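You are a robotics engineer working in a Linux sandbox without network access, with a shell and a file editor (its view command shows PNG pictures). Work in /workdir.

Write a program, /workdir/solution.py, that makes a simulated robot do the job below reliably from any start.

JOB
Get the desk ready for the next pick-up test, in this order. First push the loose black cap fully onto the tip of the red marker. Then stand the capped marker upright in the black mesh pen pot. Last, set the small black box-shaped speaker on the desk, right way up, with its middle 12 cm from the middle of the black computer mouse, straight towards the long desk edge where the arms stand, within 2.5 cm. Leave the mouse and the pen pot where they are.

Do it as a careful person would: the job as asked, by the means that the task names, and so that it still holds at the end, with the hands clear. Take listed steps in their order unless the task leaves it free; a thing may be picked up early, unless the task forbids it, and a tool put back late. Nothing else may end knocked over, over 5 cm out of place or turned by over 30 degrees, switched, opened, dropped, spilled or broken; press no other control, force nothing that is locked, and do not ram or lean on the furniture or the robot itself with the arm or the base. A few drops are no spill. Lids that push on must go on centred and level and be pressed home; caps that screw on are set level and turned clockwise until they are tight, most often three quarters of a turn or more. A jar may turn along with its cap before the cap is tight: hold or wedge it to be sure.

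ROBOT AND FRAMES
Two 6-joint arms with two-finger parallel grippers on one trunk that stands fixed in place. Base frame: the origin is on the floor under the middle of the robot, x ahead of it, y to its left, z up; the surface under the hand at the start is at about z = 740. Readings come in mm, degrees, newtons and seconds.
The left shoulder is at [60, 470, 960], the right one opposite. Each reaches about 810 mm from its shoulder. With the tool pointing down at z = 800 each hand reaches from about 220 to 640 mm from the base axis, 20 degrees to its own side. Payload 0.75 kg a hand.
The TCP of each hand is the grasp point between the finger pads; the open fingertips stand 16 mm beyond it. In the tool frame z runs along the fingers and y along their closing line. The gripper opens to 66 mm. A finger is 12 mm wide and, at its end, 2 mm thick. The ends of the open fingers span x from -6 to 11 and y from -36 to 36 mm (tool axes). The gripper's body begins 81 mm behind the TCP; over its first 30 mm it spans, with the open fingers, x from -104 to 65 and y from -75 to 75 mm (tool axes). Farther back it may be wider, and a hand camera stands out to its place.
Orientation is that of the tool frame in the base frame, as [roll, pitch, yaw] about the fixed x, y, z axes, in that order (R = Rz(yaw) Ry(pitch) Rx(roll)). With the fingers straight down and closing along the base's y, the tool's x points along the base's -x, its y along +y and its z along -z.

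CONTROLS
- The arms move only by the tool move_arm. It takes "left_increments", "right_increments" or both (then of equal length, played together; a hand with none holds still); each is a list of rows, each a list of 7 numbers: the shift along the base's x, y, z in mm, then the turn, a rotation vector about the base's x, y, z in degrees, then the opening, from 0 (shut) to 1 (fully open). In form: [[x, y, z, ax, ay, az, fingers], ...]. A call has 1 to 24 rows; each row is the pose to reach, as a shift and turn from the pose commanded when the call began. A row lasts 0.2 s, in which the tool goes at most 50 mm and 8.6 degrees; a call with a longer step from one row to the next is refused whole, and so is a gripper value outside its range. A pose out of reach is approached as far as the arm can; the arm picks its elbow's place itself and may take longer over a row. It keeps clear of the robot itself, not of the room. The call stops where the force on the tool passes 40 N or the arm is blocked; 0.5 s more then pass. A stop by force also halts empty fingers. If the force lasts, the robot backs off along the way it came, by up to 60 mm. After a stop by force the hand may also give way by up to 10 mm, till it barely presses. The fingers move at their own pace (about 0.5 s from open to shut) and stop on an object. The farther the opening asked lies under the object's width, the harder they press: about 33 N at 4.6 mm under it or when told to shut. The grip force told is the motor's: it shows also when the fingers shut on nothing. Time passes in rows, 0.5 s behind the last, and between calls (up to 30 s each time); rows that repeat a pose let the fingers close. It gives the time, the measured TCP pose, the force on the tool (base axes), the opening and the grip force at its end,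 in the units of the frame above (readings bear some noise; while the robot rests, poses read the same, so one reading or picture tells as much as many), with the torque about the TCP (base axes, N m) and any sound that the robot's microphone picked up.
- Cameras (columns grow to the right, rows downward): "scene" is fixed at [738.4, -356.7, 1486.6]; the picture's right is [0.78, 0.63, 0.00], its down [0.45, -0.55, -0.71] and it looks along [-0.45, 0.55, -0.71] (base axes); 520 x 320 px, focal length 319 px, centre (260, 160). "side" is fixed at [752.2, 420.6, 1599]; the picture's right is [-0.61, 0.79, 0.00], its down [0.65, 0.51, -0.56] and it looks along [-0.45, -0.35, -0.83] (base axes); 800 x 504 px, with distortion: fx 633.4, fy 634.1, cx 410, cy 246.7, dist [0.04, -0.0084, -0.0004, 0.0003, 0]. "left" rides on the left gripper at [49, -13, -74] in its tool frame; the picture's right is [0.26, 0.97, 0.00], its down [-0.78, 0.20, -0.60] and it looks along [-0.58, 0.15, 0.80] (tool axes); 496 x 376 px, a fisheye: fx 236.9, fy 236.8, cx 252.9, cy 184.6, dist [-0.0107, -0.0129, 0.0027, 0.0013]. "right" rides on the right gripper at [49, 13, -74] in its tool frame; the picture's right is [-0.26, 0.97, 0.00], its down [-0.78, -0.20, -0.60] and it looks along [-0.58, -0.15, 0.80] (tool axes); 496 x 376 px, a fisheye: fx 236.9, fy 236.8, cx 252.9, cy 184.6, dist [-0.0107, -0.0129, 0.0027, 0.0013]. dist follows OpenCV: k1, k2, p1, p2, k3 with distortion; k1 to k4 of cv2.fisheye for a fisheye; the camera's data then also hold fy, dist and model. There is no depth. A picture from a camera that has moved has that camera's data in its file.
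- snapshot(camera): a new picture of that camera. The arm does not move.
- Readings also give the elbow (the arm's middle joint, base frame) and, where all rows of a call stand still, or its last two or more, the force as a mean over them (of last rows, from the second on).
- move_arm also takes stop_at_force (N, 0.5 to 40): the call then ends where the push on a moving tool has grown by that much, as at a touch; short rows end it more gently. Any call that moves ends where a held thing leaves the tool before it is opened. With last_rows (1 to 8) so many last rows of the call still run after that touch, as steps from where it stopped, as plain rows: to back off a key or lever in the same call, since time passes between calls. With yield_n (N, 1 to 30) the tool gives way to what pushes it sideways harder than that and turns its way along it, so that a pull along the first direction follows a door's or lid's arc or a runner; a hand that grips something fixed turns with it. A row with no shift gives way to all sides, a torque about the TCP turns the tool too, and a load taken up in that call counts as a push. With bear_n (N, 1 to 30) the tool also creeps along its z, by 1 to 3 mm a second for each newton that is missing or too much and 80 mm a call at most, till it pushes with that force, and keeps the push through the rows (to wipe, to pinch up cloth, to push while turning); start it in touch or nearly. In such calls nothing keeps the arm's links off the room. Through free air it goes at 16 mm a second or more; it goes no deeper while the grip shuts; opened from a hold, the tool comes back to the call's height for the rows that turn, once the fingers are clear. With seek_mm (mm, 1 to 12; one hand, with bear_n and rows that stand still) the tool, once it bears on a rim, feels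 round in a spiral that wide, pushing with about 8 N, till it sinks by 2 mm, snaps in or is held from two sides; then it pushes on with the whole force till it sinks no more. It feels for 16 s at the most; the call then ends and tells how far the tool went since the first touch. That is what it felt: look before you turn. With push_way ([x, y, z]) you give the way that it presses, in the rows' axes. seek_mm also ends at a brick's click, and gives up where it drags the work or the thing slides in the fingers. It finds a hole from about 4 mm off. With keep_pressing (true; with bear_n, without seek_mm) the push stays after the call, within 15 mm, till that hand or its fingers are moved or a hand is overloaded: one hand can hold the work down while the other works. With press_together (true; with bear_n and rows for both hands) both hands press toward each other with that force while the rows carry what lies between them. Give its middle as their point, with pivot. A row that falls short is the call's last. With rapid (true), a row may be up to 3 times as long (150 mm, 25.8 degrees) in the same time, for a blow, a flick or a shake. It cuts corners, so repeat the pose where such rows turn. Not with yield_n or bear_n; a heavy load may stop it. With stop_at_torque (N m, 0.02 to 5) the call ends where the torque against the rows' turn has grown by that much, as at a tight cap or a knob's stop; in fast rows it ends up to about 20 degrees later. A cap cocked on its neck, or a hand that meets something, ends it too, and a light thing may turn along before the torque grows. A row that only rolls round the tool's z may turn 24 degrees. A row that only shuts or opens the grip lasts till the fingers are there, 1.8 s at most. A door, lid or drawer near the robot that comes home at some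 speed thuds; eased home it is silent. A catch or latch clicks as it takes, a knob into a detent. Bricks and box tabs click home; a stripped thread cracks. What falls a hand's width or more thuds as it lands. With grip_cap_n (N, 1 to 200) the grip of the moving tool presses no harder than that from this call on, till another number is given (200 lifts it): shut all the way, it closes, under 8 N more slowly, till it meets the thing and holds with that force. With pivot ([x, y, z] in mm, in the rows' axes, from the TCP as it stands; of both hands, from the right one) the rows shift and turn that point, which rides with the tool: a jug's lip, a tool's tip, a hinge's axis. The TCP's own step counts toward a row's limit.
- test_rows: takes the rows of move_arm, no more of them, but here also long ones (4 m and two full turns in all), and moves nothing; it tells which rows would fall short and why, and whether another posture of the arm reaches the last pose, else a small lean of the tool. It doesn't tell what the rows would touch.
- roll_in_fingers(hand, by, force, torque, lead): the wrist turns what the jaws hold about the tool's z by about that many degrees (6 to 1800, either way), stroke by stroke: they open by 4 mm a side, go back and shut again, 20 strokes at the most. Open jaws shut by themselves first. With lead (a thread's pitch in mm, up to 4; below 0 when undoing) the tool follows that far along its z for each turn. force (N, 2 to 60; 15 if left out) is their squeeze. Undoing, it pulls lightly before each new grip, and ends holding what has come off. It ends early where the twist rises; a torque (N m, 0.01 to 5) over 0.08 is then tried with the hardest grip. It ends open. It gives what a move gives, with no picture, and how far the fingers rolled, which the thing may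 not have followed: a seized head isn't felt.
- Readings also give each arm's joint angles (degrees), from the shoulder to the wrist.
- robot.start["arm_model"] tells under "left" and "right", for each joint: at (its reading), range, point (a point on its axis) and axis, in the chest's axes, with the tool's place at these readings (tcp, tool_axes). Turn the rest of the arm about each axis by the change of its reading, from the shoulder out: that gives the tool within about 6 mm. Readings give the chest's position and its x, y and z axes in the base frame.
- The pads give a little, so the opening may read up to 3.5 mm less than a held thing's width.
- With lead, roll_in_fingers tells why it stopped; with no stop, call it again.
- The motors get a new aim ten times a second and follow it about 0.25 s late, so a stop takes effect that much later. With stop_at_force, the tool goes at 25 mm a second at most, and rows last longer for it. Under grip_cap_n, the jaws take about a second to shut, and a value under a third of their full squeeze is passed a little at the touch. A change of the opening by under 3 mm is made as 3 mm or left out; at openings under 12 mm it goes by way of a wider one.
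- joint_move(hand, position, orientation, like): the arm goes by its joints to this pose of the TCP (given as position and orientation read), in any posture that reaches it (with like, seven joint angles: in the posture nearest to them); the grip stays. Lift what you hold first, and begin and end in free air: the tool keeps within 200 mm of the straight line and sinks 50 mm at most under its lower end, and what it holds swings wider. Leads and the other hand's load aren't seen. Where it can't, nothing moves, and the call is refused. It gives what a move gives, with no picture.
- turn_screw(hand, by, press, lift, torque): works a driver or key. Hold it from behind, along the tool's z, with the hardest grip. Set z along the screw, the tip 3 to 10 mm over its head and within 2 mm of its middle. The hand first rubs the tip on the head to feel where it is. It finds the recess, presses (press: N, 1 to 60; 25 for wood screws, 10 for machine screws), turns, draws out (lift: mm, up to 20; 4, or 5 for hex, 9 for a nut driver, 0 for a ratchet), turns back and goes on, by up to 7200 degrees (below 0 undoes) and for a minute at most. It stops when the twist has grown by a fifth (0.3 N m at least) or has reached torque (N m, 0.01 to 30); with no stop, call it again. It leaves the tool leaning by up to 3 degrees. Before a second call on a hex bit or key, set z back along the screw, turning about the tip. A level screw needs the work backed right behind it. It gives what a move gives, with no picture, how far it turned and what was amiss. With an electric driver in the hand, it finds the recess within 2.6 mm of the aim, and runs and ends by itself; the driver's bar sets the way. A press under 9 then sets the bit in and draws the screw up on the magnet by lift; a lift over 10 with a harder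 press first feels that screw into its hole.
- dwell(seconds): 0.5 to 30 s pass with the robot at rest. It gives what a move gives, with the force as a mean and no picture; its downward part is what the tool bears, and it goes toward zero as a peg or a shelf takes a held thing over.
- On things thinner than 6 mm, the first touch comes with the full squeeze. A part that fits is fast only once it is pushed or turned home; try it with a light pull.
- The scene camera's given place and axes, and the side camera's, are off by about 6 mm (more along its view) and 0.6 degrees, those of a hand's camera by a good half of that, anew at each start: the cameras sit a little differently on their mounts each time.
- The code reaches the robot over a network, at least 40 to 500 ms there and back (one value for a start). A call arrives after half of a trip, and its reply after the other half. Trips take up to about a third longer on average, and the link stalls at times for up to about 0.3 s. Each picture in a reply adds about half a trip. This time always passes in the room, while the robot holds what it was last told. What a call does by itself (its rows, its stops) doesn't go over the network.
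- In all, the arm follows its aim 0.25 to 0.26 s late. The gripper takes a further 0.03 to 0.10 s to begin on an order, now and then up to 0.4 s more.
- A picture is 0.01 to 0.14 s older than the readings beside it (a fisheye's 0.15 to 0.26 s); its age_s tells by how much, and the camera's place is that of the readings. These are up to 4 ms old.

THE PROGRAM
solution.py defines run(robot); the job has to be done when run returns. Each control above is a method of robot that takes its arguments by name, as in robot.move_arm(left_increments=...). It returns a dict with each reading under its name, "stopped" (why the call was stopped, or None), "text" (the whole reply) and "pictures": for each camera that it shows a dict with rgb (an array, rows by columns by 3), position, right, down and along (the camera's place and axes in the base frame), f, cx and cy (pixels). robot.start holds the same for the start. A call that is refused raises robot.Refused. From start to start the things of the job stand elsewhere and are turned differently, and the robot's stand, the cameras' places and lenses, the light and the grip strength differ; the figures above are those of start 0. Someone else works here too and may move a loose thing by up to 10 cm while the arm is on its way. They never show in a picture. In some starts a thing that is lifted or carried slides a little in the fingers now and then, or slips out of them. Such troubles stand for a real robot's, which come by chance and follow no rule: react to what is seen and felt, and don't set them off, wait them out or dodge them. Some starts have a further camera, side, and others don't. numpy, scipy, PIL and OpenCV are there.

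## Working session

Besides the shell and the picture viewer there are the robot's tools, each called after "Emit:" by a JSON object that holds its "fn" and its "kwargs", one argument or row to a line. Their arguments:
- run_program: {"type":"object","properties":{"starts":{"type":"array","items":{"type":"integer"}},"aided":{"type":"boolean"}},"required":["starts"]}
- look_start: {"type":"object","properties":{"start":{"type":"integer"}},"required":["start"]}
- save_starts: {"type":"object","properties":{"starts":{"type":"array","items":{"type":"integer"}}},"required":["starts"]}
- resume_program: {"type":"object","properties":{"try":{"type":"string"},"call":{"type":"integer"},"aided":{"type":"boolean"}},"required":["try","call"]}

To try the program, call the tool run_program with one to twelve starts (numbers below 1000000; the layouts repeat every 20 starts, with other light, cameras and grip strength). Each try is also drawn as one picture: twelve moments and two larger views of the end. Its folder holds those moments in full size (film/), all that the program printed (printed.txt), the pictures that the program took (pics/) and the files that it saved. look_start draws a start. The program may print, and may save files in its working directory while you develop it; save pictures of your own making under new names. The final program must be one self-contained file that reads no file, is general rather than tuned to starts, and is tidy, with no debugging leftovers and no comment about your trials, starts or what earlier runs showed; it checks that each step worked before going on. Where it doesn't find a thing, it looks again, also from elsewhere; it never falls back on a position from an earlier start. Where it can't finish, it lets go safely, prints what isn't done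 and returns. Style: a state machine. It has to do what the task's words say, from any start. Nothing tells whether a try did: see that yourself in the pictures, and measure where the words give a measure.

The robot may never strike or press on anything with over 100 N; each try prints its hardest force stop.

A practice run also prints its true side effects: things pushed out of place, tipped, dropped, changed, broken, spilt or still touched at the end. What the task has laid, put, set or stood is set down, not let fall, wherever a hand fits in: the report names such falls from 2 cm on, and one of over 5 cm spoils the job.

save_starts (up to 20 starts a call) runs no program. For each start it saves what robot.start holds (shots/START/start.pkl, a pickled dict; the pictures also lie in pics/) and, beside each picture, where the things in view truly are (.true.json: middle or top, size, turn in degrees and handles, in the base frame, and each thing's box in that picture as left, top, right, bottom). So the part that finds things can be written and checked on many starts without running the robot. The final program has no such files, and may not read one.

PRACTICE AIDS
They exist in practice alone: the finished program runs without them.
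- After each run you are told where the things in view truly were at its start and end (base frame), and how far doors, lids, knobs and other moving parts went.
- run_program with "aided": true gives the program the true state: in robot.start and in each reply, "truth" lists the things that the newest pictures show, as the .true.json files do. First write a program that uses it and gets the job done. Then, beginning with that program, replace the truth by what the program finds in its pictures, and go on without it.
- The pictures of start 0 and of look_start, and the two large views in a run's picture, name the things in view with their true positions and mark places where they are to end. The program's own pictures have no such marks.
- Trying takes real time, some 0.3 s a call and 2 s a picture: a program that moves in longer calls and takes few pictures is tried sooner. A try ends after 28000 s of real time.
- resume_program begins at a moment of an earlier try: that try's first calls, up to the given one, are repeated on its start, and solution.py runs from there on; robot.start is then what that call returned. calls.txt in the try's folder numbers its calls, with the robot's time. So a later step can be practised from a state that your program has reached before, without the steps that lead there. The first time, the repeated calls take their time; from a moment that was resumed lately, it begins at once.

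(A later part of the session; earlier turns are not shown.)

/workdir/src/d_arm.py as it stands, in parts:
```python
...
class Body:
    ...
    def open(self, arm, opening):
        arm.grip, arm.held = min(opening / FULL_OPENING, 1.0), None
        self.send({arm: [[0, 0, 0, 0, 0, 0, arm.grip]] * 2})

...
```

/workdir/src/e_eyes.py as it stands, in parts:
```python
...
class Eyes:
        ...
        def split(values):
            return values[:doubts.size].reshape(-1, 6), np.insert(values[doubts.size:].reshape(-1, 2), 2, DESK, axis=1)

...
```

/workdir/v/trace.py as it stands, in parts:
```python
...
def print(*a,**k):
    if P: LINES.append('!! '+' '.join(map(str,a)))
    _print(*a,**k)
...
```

```bash
cd /workdir; cat src/f_plan.py src/g_join.py
```

```text
# ---------------------------------------------------------------- planning

DOWN = frame(X, -Y)     # the tool's axes with the fingers straight down


@dataclass(frozen=True)
class Grips:
    """The ways to take a thing off the desk."""
    height: float       # of the point between the pads
    clear: float        # height of the fingertips
    opening: float      # of the fingers on their way down
    places: tuple       # of that point, along the thing's heading
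    headings: tuple     # of the tool's x, from the thing's heading
    pitches: tuple      # the most welcome one first
    rolls: tuple = (0,)
    twists: tuple = (0,)
    force: float = 200  # the most that the fingers may press with


ROLLS = (0, -6, 6, -12, 12)
ALL_ROUND = tuple(range(0, 360, 10))
GRIPS = {MARKER: Grips(6, 0.5, 30, (8,), (0,), (28, 20, 12), ROLLS),
         CAP: Grips(37, 27, 40, (0,), ALL_ROUND, (-35, -28, -42)),
         FALLEN_CAP: Grips(6.5, 0.5, 30, (-12,), (0,), (34, 26), ROLLS),
         CAPPED: Grips(6, 0.5, 30, (55,), (180,), (34, 26), ROLLS),
         SPEAKER: Grips(10, 4, 66, (0,), (0, 90, 180, 270), (-10, 5, -24, 20, -35, -43), (0, -7, 7), (0, -15, 15),
                        force=10)}


def any_grips(shape):
    """All ways to take a thing that is only to be put elsewhere."""
    if shape in (CAP, SPEAKER):
        return GRIPS[shape]
    return replace(GRIPS[shape], places=(0,) if shape is FALLEN_CAP else (0, -22, 22), headings=(0, 180),
                   pitches=(0, 15, -15, 30, -30, -42))


@dataclass
class Pose:
    """A pose of the tool, what it costs, and how the thing sits in the fingers there."""
    cost: float = np.inf
    position: np.ndarray = None
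    axes: np.ndarray = None
    held: Held = None

    def back(self, distance):
        return self.position - distance * self.axes[:, 2]


def cheapest(arm, positions, axes, costs, ways, things, opening):
    """The index and the cost of the best of many poses, each with the shifts from which it is approached."""
    joints = arm.solve(positions + ways, axes)
    costs = costs + arm.strain(joints).max(0)
    few = np.argsort(costs)[:60]
    costs = costs[few] + crowding(gap_to_room(arm.spheres(joints[:, few], opening, False), things).min(0))
    return few[np.argmin(costs)], costs.min()


def unlike(axes, like):
    """What it costs to turn away from axes that were chosen before, if any."""
    return 0 if like is None else (norm(turn_vector(axes @ like.T)) / 12) ** 2


def grasp_poses(thing, grips):
    """Positions, axes and costs of all grips on a thing, and how each holds it."""
    place, heading, pitch, roll, twist = grid(grips.places, grips.headings, grips.pitches, grips.rolls, grips.twists).T
    level = about(Z, heading) @ DOWN @ about(Y, pitch)
    ahead, along = -level[:, 2, 0], -level[:, 2, 2]
    depth = FINGERTIP + (5 * abs(ahead) + grips.clear - grips.height) / along
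    pads, points = PAD + depth[:, None] * Z, place[:, None] * X + grips.height * Z
    axes = about(Z, thing.heading + heading + twist) @ about(X, roll) @ DOWN @ about(Y, pitch)
    raised = np.radians(abs(roll))[:, None] * (thing.shape.size[1] / 2 + 3) * Z
    positions = thing.base + points @ about(Z, thing.heading).T + raised - apply(axes, pads)
    costs = (roll / 8) ** 2 + (twist / 13) ** 2 + (place / 60) ** 2 + abs(pitch - GRIPS[thing.shape].pitches[0]) / 25
    if thing.shape is SPEAKER:
        costs += heading % 180 / 90
    rest = about(Z, heading * (thing.shape.period == 0)) @ thing.shape.axes     # a round thing faces the hand
    return positions, axes, costs, inverse(level) @ rest, pads + apply(inverse(level), thing.shape.origin - points)


def plan_grasp(arm, thing, grips, others, like=None):
    """The best grip on a thing."""
    positions, axes, costs, held_axes, held_origins = grasp_poses(thing, grips)
    ways = -np.array([0, 40, 100])[:, None, None] * axes[..., 2]
    best, cost = cheapest(arm, positions, axes, costs + unlike(axes, like), ways, others, grips.opening)
    return Pose(cost, positions[best], axes[best], Held(thing.shape, held_axes[best], held_origins[best]))


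def plan_set_down(arm, held, spots, headings, others, costs=0):
    """The best way to set a held thing down, of the given spots and headings."""
    positions, axes = held.tool_pose(*held.shape.pose(np.insert(spots, 2, DESK, axis=-1), headings))
    ways = np.stack([0 * positions, 0 * positions + 30 * Z, -60 * axes[..., 2]])
    best, cost = cheapest(arm, positions, axes, costs, ways, others, GRIPS[held.shape].opening)
    return Pose(cost, positions[best], axes[best], held)


def plan_delivery(arm, held, spot, others):
    return plan_set_down(arm, held, np.tile(spot, (len(ALL_ROUND), 1)), np.array(ALL_ROUND), others)


def bare_spots(shape, aside, others, eyes):
    """Places and headings for a thing, at these distances to the left, and what their lack of room costs."""
    options = grid(np.arange(290, 520, 30), aside, np.arange(0, 360, 20))
    bases, headings = np.insert(options[:, :2], 2, DESK, axis=1), options[:, 2]
    ends = bases + np.array([-0.5, 0, 0.5])[:, None, None] * shape.size[0] * about(Z, headings)[..., 0]
    room = np.min([eyes.room_at(ends) - 15] + [thing.distance(ends) - 0.7 * thing.shape.size[2] for thing in others],
                  axis=(0, 1))
    return bases, headings, 2 * crowding(0.4 * room)


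def plan_waiting(arm, others, eyes):
    """Where a hand may keep its load just over the desk, out of the other hand's way."""
    bases, headings, costs = bare_spots(arm.held.shape, arm.side * np.arange(230, 360, 30), others, eyes)
    return plan_set_down(arm, arm.held, bases[:, :2], headings, others, costs + bases[:, 0] / 100)


def plan_relay(arm, held, takers, others, eyes):
    """The best way to set a held thing on bare desk, where one of the takers has a good grip on it."""
    shape = held.shape
    bases, headings, costs = bare_spots(shape, np.arange(-210, 211, 30), others, eyes)
    grips = replace(GRIPS[shape], rolls=(0,), twists=(0,), pitches=GRIPS[shape].pitches[:2])
    positions, axes, grip_costs, _, _ = grasp_poses(Thing(shape, np.zeros(3), 0), grips)
    rests = about(Z, headings)[:, None]
    taking = np.min([taker.strain(taker.solve(bases[:, None] + apply(rests, positions), rests @ axes)) + grip_costs
                     for taker in takers], axis=(0, 2))
    costs += norm(bases - arm.position) / 300
    setting = arm.strain(arm.solve(*held.tool_pose(*shape.pose(bases, headings))))
    few = np.argsort(costs + setting + 2 * taking)[:80]
    taking = [min(plan_grasp(taker, Thing(shape, bases[k], headings[k]), grips, others).cost for taker in takers)
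              for k in few]
    return plan_set_down(arm, held, bases[few, :2], headings[few], others, costs[few] + 2 * np.array(taking))


def plan_standing(arm, held, pot, others, like=None):
    """The best way to stand the capped marker in the pot, leaning a little towards the wall near its foot."""
    heading, lean = grid(ALL_ROUND, [-7, 7]).T
    axes = about(Z, heading) @ about(Y, lean) @ frame(Z, Y)
    feet = pot.base + 13 * unit(axes[..., 0] * [1, 1, 0]) + 4 * Z
    positions, tools = held.tool_pose(axes, feet + MARKER_LENGTH * axes[..., 0])
    ways = np.array([0, 60, 115])[:, None, None] * Z
    towards_hand = dot(axes[..., :2, 0], tools[..., :2, 2]) < 0
    best, cost = cheapest(arm, positions, tools, 0.5 * towards_hand + unlike(tools, like), ways, others, 40)
    return Pose(cost, positions[best], tools[best], held)


def with_cap_on(cap):
    """How the capped marker sits in the fingers that hold its cap."""
    return Held(CAPPED, cap.axes * [-1, -1, 1], cap.origin - CAP_DEPTH * cap.axes[:, 0])


def plan_meeting(holder, capper, things, eyes, random):
    """Poses for both hands in which the cap's mouth faces the marker's tip, and both cameras see them well."""
    middle = np.array([370, 0, DESK + 190, 0, 20, 180, 0])
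    widths = np.array([70, 90, 50, 90, 25, 110, 12])
    options, costs = np.empty((0, 8)), np.empty(0)
    for count, narrowing in ((9000, 0), (1500, 0.2), (800, 0.08)):
        if narrowing:
            trials = options[np.argsort(costs)[random.integers(0, 10, count)]]
            trials[:, :7] += narrowing * widths * random.normal(size=(count, 7))
        else:
            trials = np.c_[middle + widths * random.normal(size=(count, 7)), random.choice([-1, 1], count)]
        poses = meeting_poses(holder, capper, trials)
        joints = [arm.solve(*pose) for arm, pose in zip((holder, capper, capper), poses)]
        cost = (sum(map(Arm.strain, joints)) + (trials[:, 6] / 14) ** 2 + abs(trials[:, 2] - DESK) / 100
                + (np.minimum(trials[:, 4], 0) / 8) ** 2
                + sum(np.maximum(Arm.STRETCHED + 8 - q[:, 2], 0) / 2 for q in joints))
        few = np.argsort(cost)[:120]
        spheres = [arm.spheres(q[few]) for arm, q in zip((holder, capper), joints)]
        cost = cost[few] + crowding(gap_between(*[(c[:, r > 7.5], r[r > 7.5]) for c, r in spheres]))
        for (centres, radii), (position, axes) in zip(spheres, poses):
            cost += crowding(np.minimum(gap_to_room((centres, radii), things), centres[..., 2].min(-1) - DESK) / 2)
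            eye = position[few] + apply(axes[few], HAND_CAMERA)
            ray = unit(trials[few, :3] - eye)
            behind = eye + ray * ((DESK - eye[:, 2]) / np.minimum(ray[:, 2], -0.01))[:, None]
            cost += 7 * np.clip(1 - eyes.room_at(behind) / 80, 0, 1) ** 2
        options, costs = np.vstack([options, trials[few]]), np.append(costs, cost)
    return [Pose(costs.min(), *pose) for pose in meeting_poses(holder, capper, options[np.argmin(costs)])][::2]


def meeting_poses(holder, capper, values):
    """Tool poses of the marker's hand and of the cap's hand, home and apart.

    The values are the tip's place; the marker's bearing, slope and roll; and the roll between the hands,
    as its excess over a quarter turn and its sense.
    """
    bearing, slope, roll, excess, sense = np.moveaxis(values[..., 3:], -1, 0)
    marker = about(Z, bearing) @ about(Y, -slope) @ about(X, roll)
    cap = marker @ about(X, sense * (90 + excess)) * [-1, -1, 1]
    return [holder.held.tool_pose(marker, values[..., :3])] + [
        capper.held.tool_pose(cap, values[..., :3] + gap * marker[..., 0]) for gap in (-CAP_DEPTH, FIRST_GAP)]


# ---------------------------------------------------------------- capping

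class Join:
    """Guides the cap onto the marker, with each hand's camera watching both parts.

    It keeps 19 values with their covariance: how the marker and the cap sit in their fingers (5 each),
    how far the cap's hand is from where it is read (3), and how each hand is skewed (3 each).
    """
    DOUBT = np.r_[Held.DOUBT, Held.DOUBT, [7] * 3, [2.5] * 6]
    DRIFT = np.r_[[0.5, 0.05, 0.3, 0.4, 0.1] * 2, [0.7] * 3, [0.3] * 6]

    def __init__(self, body, eyes, holder, capper):
        self.body, self.eyes, self.hands = body, eyes, (holder, capper)
        self.values, self.spread = np.zeros(19), np.diag(self.DOUBT ** 2)

    def hand(self, k, values):
        """True axes and position of the marker's hand (0) or the cap's (1)."""
        arm = self.hands[k]
        return turn(values[..., 13 + 3 * k:16 + 3 * k]) @ arm.axes, arm.position + k * values[..., 10:13]

    def in_fingers(self, k, values):
        return self.hands[k].held.moved(values[..., 5 * k:5 * k + 5])

    def part(self, k, values):
        """True axes and origin of the marker (0) or the cap (1)."""
        (axes, position), (held_axes, origin) = self.hand(k, values), self.in_fingers(k, values)
        return axes @ held_axes, position + apply(axes, origin)

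    def seen_from(self, k, values, axes, origin):
        """Where a true pose appears to be from one of the hands."""
        hand_axes, position = self.hand(k, values)
        return self.hands[k].carried(inverse(hand_axes) @ axes, apply(inverse(hand_axes), origin - position))

    def offset(self):
        """Where the mouth is from the tip, in the marker's axes."""
        axes, tip = self.part(0, self.values)
        return (self.part(1, self.values)[1] - tip) @ axes

    def tilt(self):
        """The turn that would set the cap along the marker."""
        return np.degrees(np.cross(self.part(0, self.values)[0][:, 0], self.part(1, self.values)[0][:, 0]))

    def sights(self):
        """The marker and the cap from their own hands, then from the other's."""
        gap = self.offset()[0]

        def bare_marker(eye):
            shadow = 7 * max(eye[0] - gap, 0) / norm(eye[1:])
            return only(marker_outline(eye), lambda p: p[:, 0] < gap - shadow - 1.5)

        def bare_cap(eye):
            """Without the part of the mouth's rim that the marker's neck covers."""
            depth = 4 - gap if eye[0] > 0 else -1
            neck = np.interp(depth, [-1, 0, 20], [0, 2.5, 6])
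            return only(cap_outline(eye), lambda p: (p[:, 0] < -0.5) | (abs(p @ unit(np.cross(X, eye))) >= neck))

        views = []
        for k, arm in enumerate(self.hands):
            other = self.hands[1 - k]
            centres, radii = other.spheres(loaded=False)
            axes, position = self.hand(1 - k, self.values)
            centres = position + (centres - other.position) @ other.axes @ axes.T
            views.append(self.eyes.view(arm.name, masked=[arm], loaded=False))
            views[k].hide(self.seen_from(k, self.values, axes, centres)[1], radii + 2)
        return [Sight(views[k], (bare_marker, bare_cap)[part],
                      lambda v, k=k, part=part: self.seen_from(k, v, *self.part(part, v)))
                for k, part in ((0, 0), (1, 1), (1, 0), (0, 1))]

    def look(self):
        """Update the values from a picture of each hand's camera; gives how well each sight fits."""
        sights, reaches = self.sights(), (2.5, 2, 1.5, 1, 0.8)
        tracked = fit(sights, self.values, self.spread + np.diag(self.DRIFT ** 2), None, reaches)
        prior = fresh = self.values, np.diag(self.DOUBT ** 2)
        for count in (2, 3, 4):
            first = search(sights[:count], fresh[0], fresh[1] + 0.05 * prior[1], 500)
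            fresh = fit(sights[:count], *prior, first, reaches)
        scores = np.array([[sight.score(values, 1.2) for sight in sights] for values, _ in (tracked, fresh)])
        anew = scores[1].sum() > scores[0].sum() + 0.12
        self.values, self.spread = fresh if anew else tracked
        return scores[int(anew)]

    def aim(self, gap, shift=np.zeros(3)):
        """The pose, as read, in which the cap's hand holds the mouth on the marker's line at a gap."""
        capper, twist = self.hands[1], turn(self.tilt())
        axes, tip = self.part(0, self.values)
        hand_axes, position = self.hand(1, self.values)
        goal = tip + axes @ (gap * X + shift) - twist @ (self.part(1, self.values)[1] - position)
        return capper.position + goal - position, capper.axes @ hand_axes.T @ twist @ hand_axes

    def align(self):
        """Bring the mouth over the tip step by step, going on only when the pictures show it in line."""
        for gap, miss, tilt in ((22, 6, 6), (11, 3, 4), (2, 1.8, 3), (-8, 1.8, 2.5)):
            for attempt in range(5):
                self.body.reach(self.hands[1], *self.aim(gap), within=max(0.5 * miss, 1.2), step=8,
                                lever=self.in_fingers(1, self.values)[1])
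                scores = self.look()
                if min(scores[:3]) < 0.22 or (gap < 0 and scores[3] < 0.1):
                    raise Trouble('the hand cameras do not show both the cap and the marker')
                error = self.offset() - gap * X
                if abs(error[0]) < 3.5 and norm(error[1:]) < miss + 0.4 * attempt and norm(self.tilt()) < tilt + attempt:
                    break
            else:
                raise Trouble('the cap does not come into line with the marker')

    def squeeze(self, joints, force):
        """Tell both arms as far past these postures as makes them push the parts together with a force."""
        axes, tip = self.part(0, self.values)
        self.body.command({arm: np.linspace(arm.command, q + arm.sag + arm.lean_for(way * force * axes[:, 0], tip), 5)
                           [[1, 2, 3, 4, 4]] for arm, q, way in zip(self.hands, joints, (1, -1))})

    def stroke(self, gaps, shift=np.zeros(3)):
        capper = self.hands[1]
        self.body.follow(capper, [capper.solve(*self.aim(gap, shift)) for gap in gaps], free=False)

    def slide_on(self, random):
        """Dab lightly, each time a little differently, till the cap passes the step on the marker's neck."""
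        for _ in range(4):
            shift = np.zeros(3)
            for _ in range(7):
                self.stroke((-7, -7, -7, -9, -11, -13, -15, -17, -19), shift + [0, *random.normal(0, 0.4, 2)])
                if self.offset()[0] < -16.5:
                    self.stroke((-21, -24, -27), shift)
                    if self.offset()[0] < -21:
                        return
                shift[1:] -= 0.3 * self.offset()[1:]
            self.stroke((-12, -8, -8))
            self.look()
        raise Trouble('the cap catches on the marker')

    def press(self):
        """Push the cap home, harder and harder till it snaps on."""
        holder, capper = self.hands
        joints = holder.joints, capper.solve(*self.aim(-CAP_DEPTH))
        self.body.heard = ''
        for force in (5, 12, 18, 23, 27, 31, 35):
            self.squeeze(joints, force)
            if 'snap' in self.body.heard or self.offset()[0] < -3 - CAP_DEPTH or norm(self.offset()[1:]) > 6:
                break
        joints = holder.joints, capper.joints
        self.squeeze(joints, 8)
        self.squeeze(joints, 0)
        self.spread = self.spread + np.diag((3 * self.DRIFT) ** 2)
        self.look()
        short = self.offset() + CAP_DEPTH * X
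        if short[0] > (4 if 'snap' in self.body.heard else 0.5) or norm(short[1:]) > 4:
            raise Trouble('the cap has not gone home')

    def draw_apart(self):
        """Draw the cap straight off the tip."""
        if all(arm.held for arm in self.hands):
            self.body.glide(self.hands[1], self.hands[1].position + max(FIRST_GAP - self.offset()[0], 0)
                            * self.part(0, self.values)[0][:, 0], self.hands[1].axes, step=10)
```

```bash
cd /workdir; cat src/e_eyes.py; cat v/trace.py; cat dev/x4.py
```

```text
# ---------------------------------------------------------------- looking

class Eyes:
    """Finds things with all cameras, and keeps a map of where the desk is bare."""
    CELL = 10
    CELLS = grid(np.arange(150, 900, CELL), np.arange(-700, 800, CELL), [DESK]).reshape(75, 150, 3)

    def __init__(self, body):
        self.body = body
        self.hands = {arm.name: arm for arm in body.arms}
        self.cameras = [name for name in ('scene', 'side', 'left', 'right') if name in body.robot.start['pictures']]
        self.errors = {name: np.zeros(6) for name in self.cameras if name not in self.hands}
        self.bare = np.zeros(self.CELLS.shape[:2], bool)
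        self.free = np.zeros(self.bare.shape)
        self.views = {}

    def calibrate(self, arm, picture):
        """Find where the hand's camera truly sits, from its view of the open fingers."""
        sight = Sight(View(picture), finger_outline,
                      lambda v: (np.broadcast_to(arm.axes, v.shape + (3,)), arm.position - v @ arm.axes.T))
        doubt = np.zeros(3), 12 * np.eye(3)
        mount, _ = fit([sight], *doubt, search([sight], *doubt), (3, 2, 1, 1))
        if sight.score(mount) > 0.3:
            arm.mount = mount

    def view(self, camera, picture=None, loaded=True, masked=None):
        """A camera's view, with the arms masked out, and what they hold too if `loaded`."""
        picture = picture or self.body.robot.snapshot(camera=camera)['pictures'][camera]
        own = self.hands.get(camera)
        if own:
            own.read_picture(picture)
            view = View(picture, own.axes @ own.mount, own.position, own.skew, 3.0)
        else:
            view = View(picture, self.errors[camera][:3], skew=self.errors[camera][3:])
        for arm in masked or self.body.arms:
            centres, radii = arm.spheres(loaded=loaded)
            view.hide(centres, radii + (0.5 if arm is own else 8))
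        return view

    @staticmethod
    def sightings(view, shapes, area=WORK_AREA):
        """All places where the shapes fit one view, but for those on a thing found before."""
        taken = np.zeros_like(view.open)
        found = []
        for name in dict.fromkeys(shape.name for shape in shapes):
            seen = []
            for thing in best_first(thing for shape in shapes if shape.name == name
                                    for thing in find(view, shape, area) if thing.score > shape.least):
                pixels = view.project(placed(view, thing.shape.outline, *view.unskew(*thing.pose(), thing.skew))[0])
                if view.read(taken, (pixels + pixels.mean(0)) / 2).mean() < 0.6 or thing.shape.colour == RED:
                    seen.append((thing, pixels))
            if seen:
                cv2.fillConvexPoly(taken, cv2.convexHull(seen[0][1].round().astype(np.int32)), 1)
            found += [thing for thing, _ in seen]
        return found

    def survey(self, shapes, pictures=None):
        """The things that the cameras agree on, by name, each with the sum of its sightings' scores."""
        views = self.views = {camera: self.view(camera, pictures and pictures[camera]) for camera in self.cameras}
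        found = {camera: self.sightings(view, shapes) for camera, view in views.items()}
        groups = {}
        for camera, things in found.items():
            for thing in things:
                group = {other: next((t for t in found[other] if t.near(thing, 45 + 10 * views[other].doubt, 25)), None)
                         for other in found}
                group = {other: t for other, t in {**group, camera: thing}.items() if t}
                score = sum(t.score - 0.6 * t.shape.least for t in group.values())
                if score > groups.get(thing.shape.name, (0.4 * thing.shape.least + 0.17,))[0]:
                    groups[thing.shape.name] = score, group
        things = self.adjust(views, groups) if groups else {}
        self.map_desk(views.values(), things)
        return things

    def adjust(self, views, groups):
        """Place the things, and correct the cameras, so that all lines of sight meet."""
        cameras = list(views)
        middles = np.array([[0, 0, min(next(iter(group.values())).shape.size[2] / 2, 30)]
                            for _, group in groups.values()])
        rays = [(row, cameras.index(camera), views[camera].unskew(np.eye(3), thing.base + middles[row], thing.skew)[1])
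                for row, (_, group) in enumerate(groups.values()) for camera, thing in group.items()]
        doubts = np.array([[3.5] * 3 + [3.0] * 3 if camera in self.hands else [7.0] * 3 + [0.55] * 3
                           for camera in cameras])
        known = np.array([self.errors.get(camera, np.zeros(6)) for camera in cameras])

        def split(values):
            return values[:doubts.size].reshape(-1, 6), np.insert(values[doubts.size:].reshape(-1, 2), 2, DESK, axis=1)

        def residuals(values):
            errors, bases = split(values)
            misses = []
            for row, index, seen in rays:
                view = views[cameras[index]]
                point = view.unskew(np.eye(3), bases[row] + middles[row] - errors[index, :3],
                                    view.skew + errors[index, 3:])[1]
                miss = np.cross(unit(seen - view.eye), point - view.eye) / 1.5
                misses.append(miss / (1 + dot(miss, miss) / 9) ** 0.35)
            return np.append((known + errors) / doubts, misses)

        first = [np.median([thing.xy for thing in group.values()], axis=0) for _, group in groups.values()]
        errors, bases = split(least_squares(residuals, np.append(0 * doubts, first), max_nfev=40).x)
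        for camera, error in zip(cameras, errors):
            if camera in self.errors and len(groups) > 2:
                self.errors[camera] = self.errors[camera] + error
        things = {}
        for base, (name, (score, group)) in zip(bases, groups.items()):
            camera = max(group, key=lambda c: group[c].score + (c in self.errors))
            heading = group[camera].heading + (views[camera].skew + errors[cameras.index(camera), 3:]
                                               - group[camera].skew)[2]
            things[name] = Thing(group[camera].shape, base, heading, score)
        return things

    def map_desk(self, views, things):
        """Note for each cell of the desk how far the nearest dark or unseen one is; small things do not count."""
        seen, light = np.zeros((2, *self.bare.shape), bool)
        for view in views:
            if not view.fisheye:
                pixels = view.project(view.unskew(np.eye(3), self.CELLS, view.skew)[1])
                seen |= view.read(view.open, pixels) > 0.9
                light |= view.read(view.open * (cv2.dilate(view.maps[BLACK], np.ones((3, 3))) < 0.45), pixels) > 0.9
        for name in {'marker', 'cap', 'speaker'} & set(things):
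            light |= things[name].distance(self.CELLS) < things[name].shape.size[2] + 10
        self.bare = light | (self.bare & ~seen)
        self.free = self.CELL * cv2.distanceTransform(np.uint8(np.pad(self.bare, 1)), cv2.DIST_L2, 3)[1:-1, 1:-1]

    def room_at(self, points):
        """How far the desk is bare around points."""
        return View.read(self.free, (points[..., 1::-1] - self.CELLS[0, 0, 1::-1]) / self.CELL)

    def red_in(self, pot):
        """Whether the last survey's pictures show red within the pot."""
        inside = pot.base + np.vstack([disc_z(0, POT_RADIUS), disc_z(POT_HEIGHT, POT_RADIUS)])
        areas = []
        for view in self.views.values():
            pixels = view.project(view.unskew(np.eye(3), inside, view.skew)[1])
            mask = cv2.fillConvexPoly(np.zeros_like(view.open), cv2.convexHull(pixels.round().astype(np.int32)), 1)
            areas.append((mask * view.maps[RED]).sum() * (norm(pot.base - view.eye) / view.focal[0]) ** 2)
        return max(areas) > 60

    def check_hold(self, arm):
        """See how a held thing sits in the fingers."""
        held = arm.held
        sight = Sight(self.view(arm.name, loaded=False), held.shape.outline, lambda v: arm.carried(*held.moved(v)))
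        doubt = np.zeros(5), np.diag(Held.DOUBT ** 2)
        values, _ = fit([sight], *doubt, search([sight], *doubt, 400), (2.5, 2, 1.5, 1))
        if sight.score(values) > 0.25:
            arm.held = Held(held.shape, *held.moved(values))

    def close_look(self, arm, thing, within):
        """The thing as the hand's camera showed it in the last survey, from near by, or None."""
        seen = refine(self.views[arm.name], thing, within)
        if seen.score < 0.75 * seen.shape.least:
            return None
        arm.skew = seen.skew
        return seen




# ================= dev harness
import pickle, time, traceback
np.set_printoptions(precision=1, suppress=True, linewidth=200)
TN={'marker':'red marker','cap':'red marker cap','mouse':'computer mouse','speaker':'small speaker','pot':'pen pot'}
def pack(r):
    r=dict(r)
    if r.get('pictures'): r['pictures']={k:{**p,'rgb':None} for k,p in r['pictures'].items()}
    r.pop('text',0)
    return r
class Proxy:
    def __init__(s,r): s.r=r; s.start=r.start; s.Refused=r.Refused; s.log=[('start',{},pack(r.start))]; s.T={}; s.last=r.start; s.note(r.start)
    def note(s,r):
        for t in r.get('truth') or []: s.T[t['name']]=t
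    def call(s,n,k):
        r=getattr(s.r,n)(**k); s.log.append((n,k,pack(r))); s.note(r)
        if n!='snapshot':
            s.last=r
            if r.get('heard'): say('   heard',r['heard'])
            if r.get('stopped'): say('   STOPPED',r['stopped'])
        return r
    def move_arm(s,**k): return s.call('move_arm',k)
    def snapshot(s,**k): return s.call('snapshot',k)
P=None
LINES=[]
def say(*a):
    line=f'[{len(P.log)-1} {P.last["t"]:.0f}s] '+' '.join(map(str,a)); LINES.append(line)
    if VERBOSE and not QUIET: _print(line)
_print=print; VERBOSE=False
def print(*a,**k):
    if P: LINES.append('!! '+' '.join(map(str,a)))
    _print(*a,**k)
def vs(th):
    t=P.T.get(TN[th.shape.name]); s=f'{th.shape.name[:3]} {th.base[:2].round()} h{th.heading:.0f} s{th.score:.2f}'
    return s+(f' e{(th.xy-t["centre"][:2]).round()}' if t else '')
def hook(cls,name,after=None,before=None):
    f=getattr(cls,name)
    def g(self,*a,**k):
        if before: before(self,*a,**k)
        r=f(self,*a,**k)
        if after: after(self,r,*a,**k)
        return r
    g.__name__=name; setattr(cls,name,g)
def rel():
    m,c=P.T.get('red marker'),P.T.get('red marker cap')
    return f'true d {norm(np.array(m["centre"])-c["centre"])-88:.0f}' if m and c else ''
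for n in 'survey pass_on cap_marker stand_marker place_speaker recover give_up'.split(): hook(Job,n,before=lambda s,n=n:say('==',n))
hook(Job,'take',before=lambda s,r:say('== take',r.name,r.arm.name,f'{r.cost:.1f}',r.grips.pitches,[t.name for t in r.takers or []]))
def vs2(th):
    t=P.T.get(TN[th.shape.name]); return f'{th.shape.name[:3]} {th.score:.2f} e{norm(th.xy-t["centre"][:2]):.0f}' if t else vs(th)
hook(Eyes,'survey',lambda s,r,*a:say('   seen',' | '.join((vs if len(P.log)<2 else vs2)(t) for t in r.values())))
hook(Eyes,'close_look',lambda s,r,*a:say('   close',vs(r)+f' z{r.base[2]-DESK:.0f} skew {r.skew}' if r else None))
hook(Eyes,'check_hold',lambda s,r,a:say('   hold',a.held.origin,a.held.axes[:,0]*100),lambda s,a:say('   hold before',a.held.origin,a.held.axes[:,0]*100))
hook(Eyes,'red_in',lambda s,r,*a:say('   red_in',r))
hook(Body,'touch_down',lambda s,r,a,p,x:say(f'   touch {r-p[2]:.1f}',P.last[a.name+'_wrist_force']))
hook(Body,'shut',lambda s,r,a,o:say('   shut',a.name,a.opening,P.last[a.name+'_grip_force']))
hook(Join,'look',lambda s,r,*a,**k:say('   look',' '.join(f'{x:.2f}' for x in r),'off',s.offset(),f't{norm(s.tilt()):.1f}',rel(),'dp',s.values[10:13],'sk',s.values[13:]))
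hook(Join,'squeeze',lambda s,r,j,f:say('   squeeze',f,np.array(s.offset()),[round(float(norm(np.array(P.last[a.name+'_wrist_force']))),0) for a in s.hands]))
hook(Join,'stroke',lambda s,r,g,*a:say('   stroke',g[-1],s.offset(),P.last[s.hands[1].name+'_wrist_force']))
import glob
class End(BaseException): pass
class Replay:
    replay=1
    class Refused(Exception): pass
    def __init__(s,name,upto=10**9):
        d=glob.glob(f'/workdir/runs/{name}*')[0]; s.files={c:sorted(glob.glob(f'{d}/pics/*_{c}.png'),key=lambda f:int(f.split('/')[-1].split('_')[0])) for c in('left','right','scene','side')}
        s.log=pickle.load(open(d+'/log.pkl','rb')); s.start=s.unpack(s.log[0][2]); s.i=0; s.upto=upto; s.rgb={}
    def unpack(s,r):
        r=dict(r)
        if r.get('pictures'): r['pictures']={k:{**p,'rgb':cv2.imread(s.files[k].pop(0))[...,::-1].copy()} for k,p in r['pictures'].items()}
        return r
    def next(s,n):
        s.i+=1
        if s.i>=len(s.log) or s.i>s.upto: raise End
        if s.log[s.i][0]!=n: print('DIVERGED at',s.i); raise End
        r=s.unpack(s.log[s.i][2])
        for k,p in (r.get('pictures') or {}).items(): s.rgb[k]=p['rgb']
        return r
    def move_arm(s,**k): return s.next('move_arm')
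    def snapshot(s,**k): return s.next('snapshot')
class Resumed:
    def __init__(s,robot,name,n): s.robot=robot; s.old=Replay(name); s.n=n; s.start=s.old.start; s.Refused=robot.Refused
    def call(s,n,k):
        global QUIET
        QUIET=s.old.i<s.n-1
        return s.old.next(n) if s.old.i<s.n else getattr(s.robot,n)(**k)
    def move_arm(s,**k): return s.call('move_arm',k)
    def snapshot(s,**k): return s.call('snapshot',k)
RESUME=None; QUIET=False
def run(robot):
    global P,JOB
    if RESUME: robot=Resumed(robot,*RESUME)
    P=Proxy(robot)
    try:
        JOB=Job(P); JOB.run(); print(len(P.log),'calls, picks',JOB.picks,'pecks',sum('stroke -19' in l for l in LINES))
    except Exception: print(traceback.format_exc()[-420:] if "done" not in traceback.format_exc()[-9:] else "done")
    finally:
        if type(robot).__name__!='Replay': pickle.dump(P.log,open('log.pkl','wb')); open('trace.txt','w').write('\n'.join(LINES)+'\n')
def exp(j):
    j.begin(); b=j.body; arm=j.arms[0]; rng=np.random.default_rng(int(j.things['mouse'].xy[0])); out=[]
    j.eyes.cameras=['left']; j.withdraw(j.arms[1])
    def glance(): j.eyes.views={'left':j.eyes.view('left')}
    j.travel=lambda a,p,x:b.travel(a,p,x,j.others()); j.glance=glance
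    tr=lambda:(np.array(P.T['small speaker']['centre']),P.T['small speaker']['yaw'])
    for n in range(48):
        pitch=[-10,-28,-43][n%3]; side=[(0,180),(90,270)][n//3%2]; clear=0.5 if n<30 else 4; force=[15,200][n//6%2]
        if clear>1: pitch=-37
        c,y=tr(); j.things['speaker']=Thing(SPEAKER,np.r_[c[:2],DESK],y)
        g=replace(GRIPS[SPEAKER],pitches=(pitch,),headings=side,clear=clear,force=force,rolls=(0,))
        try:
            j.pick(arm,'speaker',g); w=arm.opening; held=arm.held
            spot=np.array([480 if pitch==-10 else 540,150.]); pose=plan_set_down(arm,held,np.tile(spot,(36,1)),np.array(ALL_ROUND),j.others(),rng.random(36)*3)
            b.travel(arm,pose.position+20*Z,arm.as_read(pose.axes),j.others()); b.reach(arm,pose.position+10*Z,arm.as_read(pose.axes),within=2)
            axes=arm.as_read(pose.axes); h=b.touch_down(arm,pose.position,axes); b.glide(arm,np.append(pose.position[:2],h),axes,free=False)
            c0,y0=tr(); b.open(arm,66); c1,y1=tr(); low=arm.position; b.glide(arm,arm.position+12*Z,arm.axes,step=5); c2,_=tr()
            drag=(c1-c0)@arm.axes[:,1]
            out.append(f'p{pitch}w{w:.0f}'+(f'[cl{clear} f{force} drag{drag:.0f} rise{c2[2]-750:.0f}]' if abs(drag)>2.5 or c2[2]>752 else ''))
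            if c2[2]>753:
                tip=low+axes@(PAD+FINGERTIP*Z)
                for a in (15,-12,25):
                    ax=about(axes[:,1],a)@axes
                    b.glide(arm,low,axes,step=5,free=False); b.glide(arm,tip-ax@(PAD+FINGERTIP*Z)-2*Z,ax,free=False); b.glide(arm,low+12*Z,ax,step=5)
                    z=tr()[0][2]; out.append(f'<pry{a} {z-750:.0f}>')
                    if z<752: break
            b.glide(arm,arm.position-50*arm.axes[:,2],arm.axes)
        except Trouble as e:
            out.append(f'{{{n} p{pitch} {side[0]} cl{clear} f{force} {str(e)[:30]}}}')
            if arm.held: b.open(arm,66)
            j.rise(arm)
    _print(' '.join(out)); JOB.picks=[]
Job.run=exp
```

```bash
cd /workdir; for r in 019_start6 019_start7 021_start6 021_start7; do echo $r; head -c 1100 runs/$r/printed.txt; echo; done; grep -h -A0 "shut" runs/018_start*/trace.txt 2>/dev/null | tail -12; cat v/sp.py; python3 -c "
import json;d=json.load(open('shots/0/pics/000_scene.true.json'));print([t for t in (d if isinstance(d,list) else d['things']) if 'speaker' in t['name']])"
```

```text
019_start6
0 p-10 w32.8 cl4 f10 touch-0 z0 drag 0 rise 0
1 p-38 w34.3 cl4 f10 touch3 z0 drag 0 rise 0
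2 p-10 w43.7 cl4 f10 touch-1 z0 drag -9 rise 1
3 p-38 w45.6 cl4 f10 touch3 z0 drag 0 rise 0
4 p-10 w33.5 cl0.5 f10 touch0 z0 drag -0 rise 0
5 p-38 w33.5 cl0.5 f10 touch3 z0 drag 0 rise 0
6 p-10 w44.5 cl0.5 f10 touch-1 z0 drag 0 rise 0
7 p-38 w45.6 cl0.5 f10 touch7 z0 drag -1 rise 0
8 p-10 w32.0 cl4 f200 touch-2 z0 drag -3 rise 0
9 p-38 w33.9 cl4 f200 touch5 z0 drag 0 rise 0
10 p-10 w43.3 cl4 f200 touch-0 z0 drag 0 rise 0
11 p-38 w44.5 cl4 f200 touch2 z0 drag -0 rise 0
12 p-10 w33.1 cl0.5 f200 touch-0 z0 drag 0 rise 0
13 p-38 w33.5 cl0.5 f200 touch3 z0 drag 0 rise 0
14 p-10 w43.7 cl0.5 f200 touch2 z0 drag -1 rise 0
15 p-38 w44.5 cl0.5 f200 touch4 z0 drag -0 rise 0
16 p-10 w32.8 cl4 f10 touch0 z0 drag -0 rise 0
17 p-38 w33.5 cl4 f10 touch0 z0 drag 0 rise 0
18 -10 (90, 270) stopped in row 4 (left hand): the held thing left the tool; the commanded pose is now the measured one
380 calls, picks ['speaker', 'speaker', 'speaker', 'speaker', 'speaker', 'speaker', 'speaker', 'speaker', 'speaker', 'speake
019_start7
0 -10 (0, 180) the speaker has slipped out of the left hand
1 p-38 w34.3 cl4 f10 touch-0 z0 drag -0 rise 0
2 p-10 w42.4 cl4 f10 touch-1 z0 drag 0 rise 0
3 p-38 w44.3 cl4 f10 touch2 z0 drag 11 rise 0
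4 p-10 w31.6 cl0.5 f10 touch2 z0 drag -1 rise 0
5 p-38 w34.3 cl0.5 f10 touch-2 z0 drag -1 rise 0
6 p-10 w43.4 cl0.5 f10 touch4 z0 drag 0 rise 0
7 p-38 w45.8 cl0.5 f10 touch2 z0 drag -1 rise 0
8 p-10 w31.1 cl4 f200 touch0 z1 drag -0 rise 0
9 p-38 w33.7 cl4 f200 touch3 z2 drag -16 rise 10
      down 12.0
      y+ 18.0
      y- 19.0
      x+ 22.0
      x- 25.0
      roll+ 34.0
      roll- 35.0
10 -10 (90, 270) the fingers have not closed properly on the speaker
11 p-38 w43.7 cl4 f200 touch4 z0 drag -1 rise 0
12 p-10 w31.2 cl0.5 f200 touch3 z2 drag 1 rise 0
13 p-38 w33.8 cl0.5 f200 touch-4 z0 drag 1 rise 0
14 p-10 w41.9 cl0.5 f200 touch2 z0 drag -1 rise 0
15 p-38 w45.1 cl0.5 f200 touch3 z0 drag -0 rise 0
16 p-10 w31.9 cl4 f10 touch1 z0 drag 0 rise 0
17 p-38 w34.3 cl4 f10 touch-1 z0 drag 0 rise 0
18 -10 (90, 270) stopped in row 4 (left hand): the held thing left the tool; the commanded pose is
021_start6
p-10w34 p-28w34[cl0.5 f15 drag16 rise0] p-43w34[cl0.5 f15 drag-16 rise5] <pry15 12> <pry-12 17> <pry25 11> {3 p-10 90 cl0.5 f15 the fingers have not closed pr} {4 p-28 90 cl0.5 f15 the fingers have not closed pr} p-43w44 p-10w33 p-28w33[cl0.5 f200 drag-16 rise0] p-43w33 p-10w44 p-28w44 p-43w44 p-10w33 p-28w34 p-43w34 p-10w44 p-28w44 p-43w44 p-10w33[cl0.5 f200 drag-6 rise0] p-28w33 p-43w33 p-10w44 p-28w44 p-43w44[cl0.5 f200 drag-9 rise0] p-10w32[cl0.5 f15 drag16 rise2] p-28w33 p-43w34 p-10w44 p-28w44 p-43w44 p-37w33 p-37w33 p-37w34 p-37w44 p-37w44 p-37w44 p-37w34 p-37w34 p-37w34 p-37w44[cl4 f15 drag3 rise0] p-37w46 p-37w44 p-37w34 p-37w33 p-37w34 p-37w44 p-37w44 p-37w44
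1013 calls, picks [] pecks 0

021_start7
p-10w34 p-28w34[cl0.5 f15 drag-6 rise0] p-43w34 p-10w44 p-28w44 p-43w44 p-10w33 p-28w33 p-43w33 p-10w44 p-28w44 p-43w44 p-10w33 p-28w34 p-43w33 p-10w44 p-28w44 p-43w45 p-10w33 p-28w33 {20 p-43 0 cl0.5 f200 the speaker has slipped out of} p-10w46 p-28w44 p-43w44 {24 p-10 0 cl0.5 f15 stopped in row 6 (left hand): } {25 p-28 0 cl0.5 f15 the speaker has slipped out of} {26 p-43 0 cl0.5 f15 the speaker has slipped out of} {27 p-10 90 cl0.5 f15 the hand cannot get at the spe} {28 p-28 90 cl0.5 f15 the hand cannot get at the spe} {29 p-43 90 cl0.5 f15 the hand cannot get at the spe} p-37w34 p-37w32 p-37w33 p-37w45 p-37w45 {35 p-37 90 cl4 f200 the speaker has slipped out of} p-37w34 p-37w34 p-37w34 p-37w46 p-37w45 p-37w45 p-37w34 p-37w34 p-37w34 p-37w45 p-37w45 p-37w45
886 calls, picks [] pecks 0

--
[145 272s]    shut left 11.5 20.7
--
[276 462s]    shut left 33.6 9.7
--
[329 551s]    shut right 32.5 9.4
--
[23 46s]    shut right 10.5 29.7
--
[51 92s]    shut left 12.2 30.0
--
[182 287s]    shut right 36.0 8.8
# sp.py RUN...: speaker relative to the tool around every shut/open
import sys,glob,pickle,numpy as np
from scipy.spatial.transform import Rotation as Ro
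np.set_printoptions(precision=1,suppress=True)
for run in sys.argv[1:]:
  for d in sorted(glob.glob(f'runs/{run}*')):
    log=pickle.load(open(d+'/log.pkl','rb')); S=None; hot=0; out=[]
    g={'left':1,'right':1}
    for i,(n,k,r) in enumerate(log):
        for t in r.get('truth') or []:
            if 'speaker' in t['name']: S=t
        if n!='move_arm': continue
        for h in g:
            if h+'_increments' in k:
                v=k[h+'_increments'][-1][6]; p=np.array(r[h+'_position']); R=Ro.from_euler('xyz',r[h+'_orientation'],degrees=True).as_matrix()
                rel=(np.array(S['centre'])-p)@R
                if np.linalg.norm(rel)<45 and v!=g[h]: hot=2
                if hot: hot-=1; print(d[5:],i,h[0],'grip',v,'open',r[h+'_opening'],'F',r[h+'_grip_force'],'rel',rel,'c',S['centre'],'yaw',S['yaw'],'up',R[2]*10,'tcp z',p[2])
                g[h]=v
[{'name': 'small speaker', 'centre': [591.0, 209.0, 750.0], 'size': [46.0, 35.0, 20.0], 'yaw': 121.0, 'tilt': 0, 'foot_top_z': [740.0, 759.0], 'box': [339, 198, 353, 217]}]
```

```bash
cd /workdir; cat crop.py mont.py | head -40; python3 v/sp.py 018_start5 | cut -c1-170 | head -20; ls runs/021_start6/pics | wc -l; ls runs/021_start6/pics | sort -n | head -12
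```

```text
import cv2,json,numpy as np
ims=[]
for s in range(20):
    im=cv2.imread(f'shots/{s}/pics/000_side.png')
    th={t['name']:t for t in json.load(open(f'shots/{s}/pics/000_side.true.json'))['things']}
    b=th['red marker cap']['box']; b2=th['red marker']['box']
    cx=(min(b[0],b2[0])+max(b[2],b2[2]))//2; cy=(min(b[1],b2[1])+max(b[3],b2[3]))//2
    im=cv2.copyMakeBorder(im,80,80,80,80,0)
    c=im[cy+80-50:cy+80+50,cx+80-65:cx+80+65]
    ims.append(cv2.resize(c,None,fx=3,fy=3,interpolation=cv2.INTER_CUBIC))
M=np.vstack([np.hstack(ims[i*4:i*4+4]) for i in range(5)])
cv2.imwrite('v/a.png',M)
import cv2,numpy as np,sys
def mont(files,out,cols,scale=1):
    ims=[cv2.imread(f) for f in files]
    h=max(i.shape[0] for i in ims); w=max(i.shape[1] for i in ims)
    rows=(len(ims)+cols-1)//cols
    M=np.zeros((rows*h,cols*w,3),np.uint8)
    for k,i in enumerate(ims):
        i=i.copy(); cv2.putText(i,files[k].replace('/pics','')[-24:],(3,12),0,0.4,(0,255,0),1)
        M[k//cols*h:k//cols*h+i.shape[0],k%cols*w:k%cols*w+i.shape[1]]=i
    if scale!=1: M=cv2.resize(M,None,fx=scale,fy=scale,interpolation=cv2.INTER_CUBIC if scale>1 else cv2.INTER_AREA)
    cv2.imwrite(out,M)
if __name__=='__main__':
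    mont(sys.argv[4:],sys.argv[1],int(sys.argv[2]),float(sys.argv[3]))
018_start5 753 r grip 0.0 open 45.3 F 8.5 rel [ 7.1 -4.8 14.2] c [579.0, 0.0, 750.0] yaw -26.0 up [-5.6 -1.2 -8.2] tcp z 765.0
018_start5 754 r grip 0.0 open 45.3 F 9.5 rel [ 7.3 -3.8 14. ] c [575.0, -4.0, 755.0] yaw -26.0 up [-5.4 -1.2 -8.4] tcp z 770.2
018_start5 769 r grip 1.0 open 66.0 F 0.1 rel [ 3.   2.6 16.6] c [528.0, -97.0, 750.0] yaw -101.0 up [-5.8 -0.1 -8.2] tcp z 765.3
018_start5 770 r grip 1.0 open 66.0 F 0.0 rel [ 3.8  4.2 16.6] c [496.0, -89.0, 795.0] yaw -101.0 up [-5.7 -0.2 -8.2] tcp z 810.9
200
000_left.json
000_left.png
000_right.json
000_right.png
000_scene.json
000_scene.png
000_side.json
000_side.png
006_left.json
006_left.png
008_left.json
008_left.png
```

```bash
cd /workdir; python3 - <<'E'
import cv2,glob,numpy as np
fs=sorted(glob.glob('runs/021_start6/pics/*_left.png'),key=lambda f:int(f.split('/')[-1].split('_')[0]))
ims=[]
for k in (2,4,6,12,14,16):
    im=cv2.imread(fs[k]).astype(np.float32)/255
    im=(im**0.55*255).astype(np.uint8)[110:300,130:380]
    ims.append(cv2.resize(im,None,fx=2,fy=2,interpolation=cv2.INTER_CUBIC))
cv2.imwrite('v/a.png',np.vstack([np.hstack(ims[:3]),np.hstack(ims[3:])]))
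E
```

```text
(no output)
```

View /workdir/v/a.png

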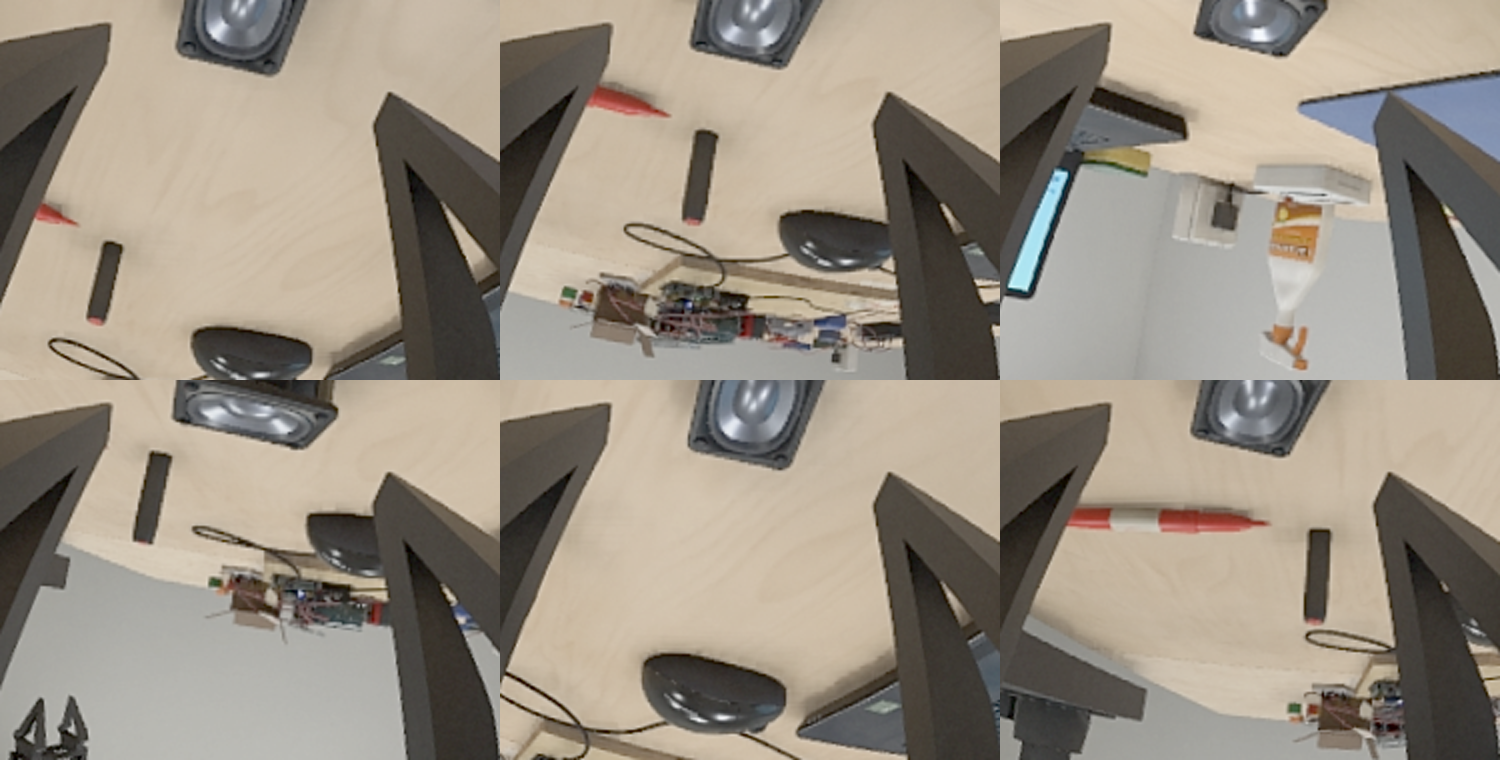

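```bash
cd /workdir; python3 - <<'E'
import cv2,glob,numpy as np
fs=sorted(glob.glob('runs/021_start6/pics/*_left.png'),key=lambda f:int(f.split('/')[-1].split('_')[0]))
ims=[]
for k in (12,13,7,5,19,25):
    im=cv2.imread(fs[k]).astype(np.float32)/255
    im=(im**0.45*255).astype(np.uint8)[55:175,185:335]
    ims.append(cv2.resize(im,None,fx=3,fy=3,interpolation=cv2.INTER_CUBIC))
cv2.imwrite('v/a.png',np.vstack([np.hstack(ims[:3]),np.hstack(ims[3:])]))
E
```

```text
(no output)
```

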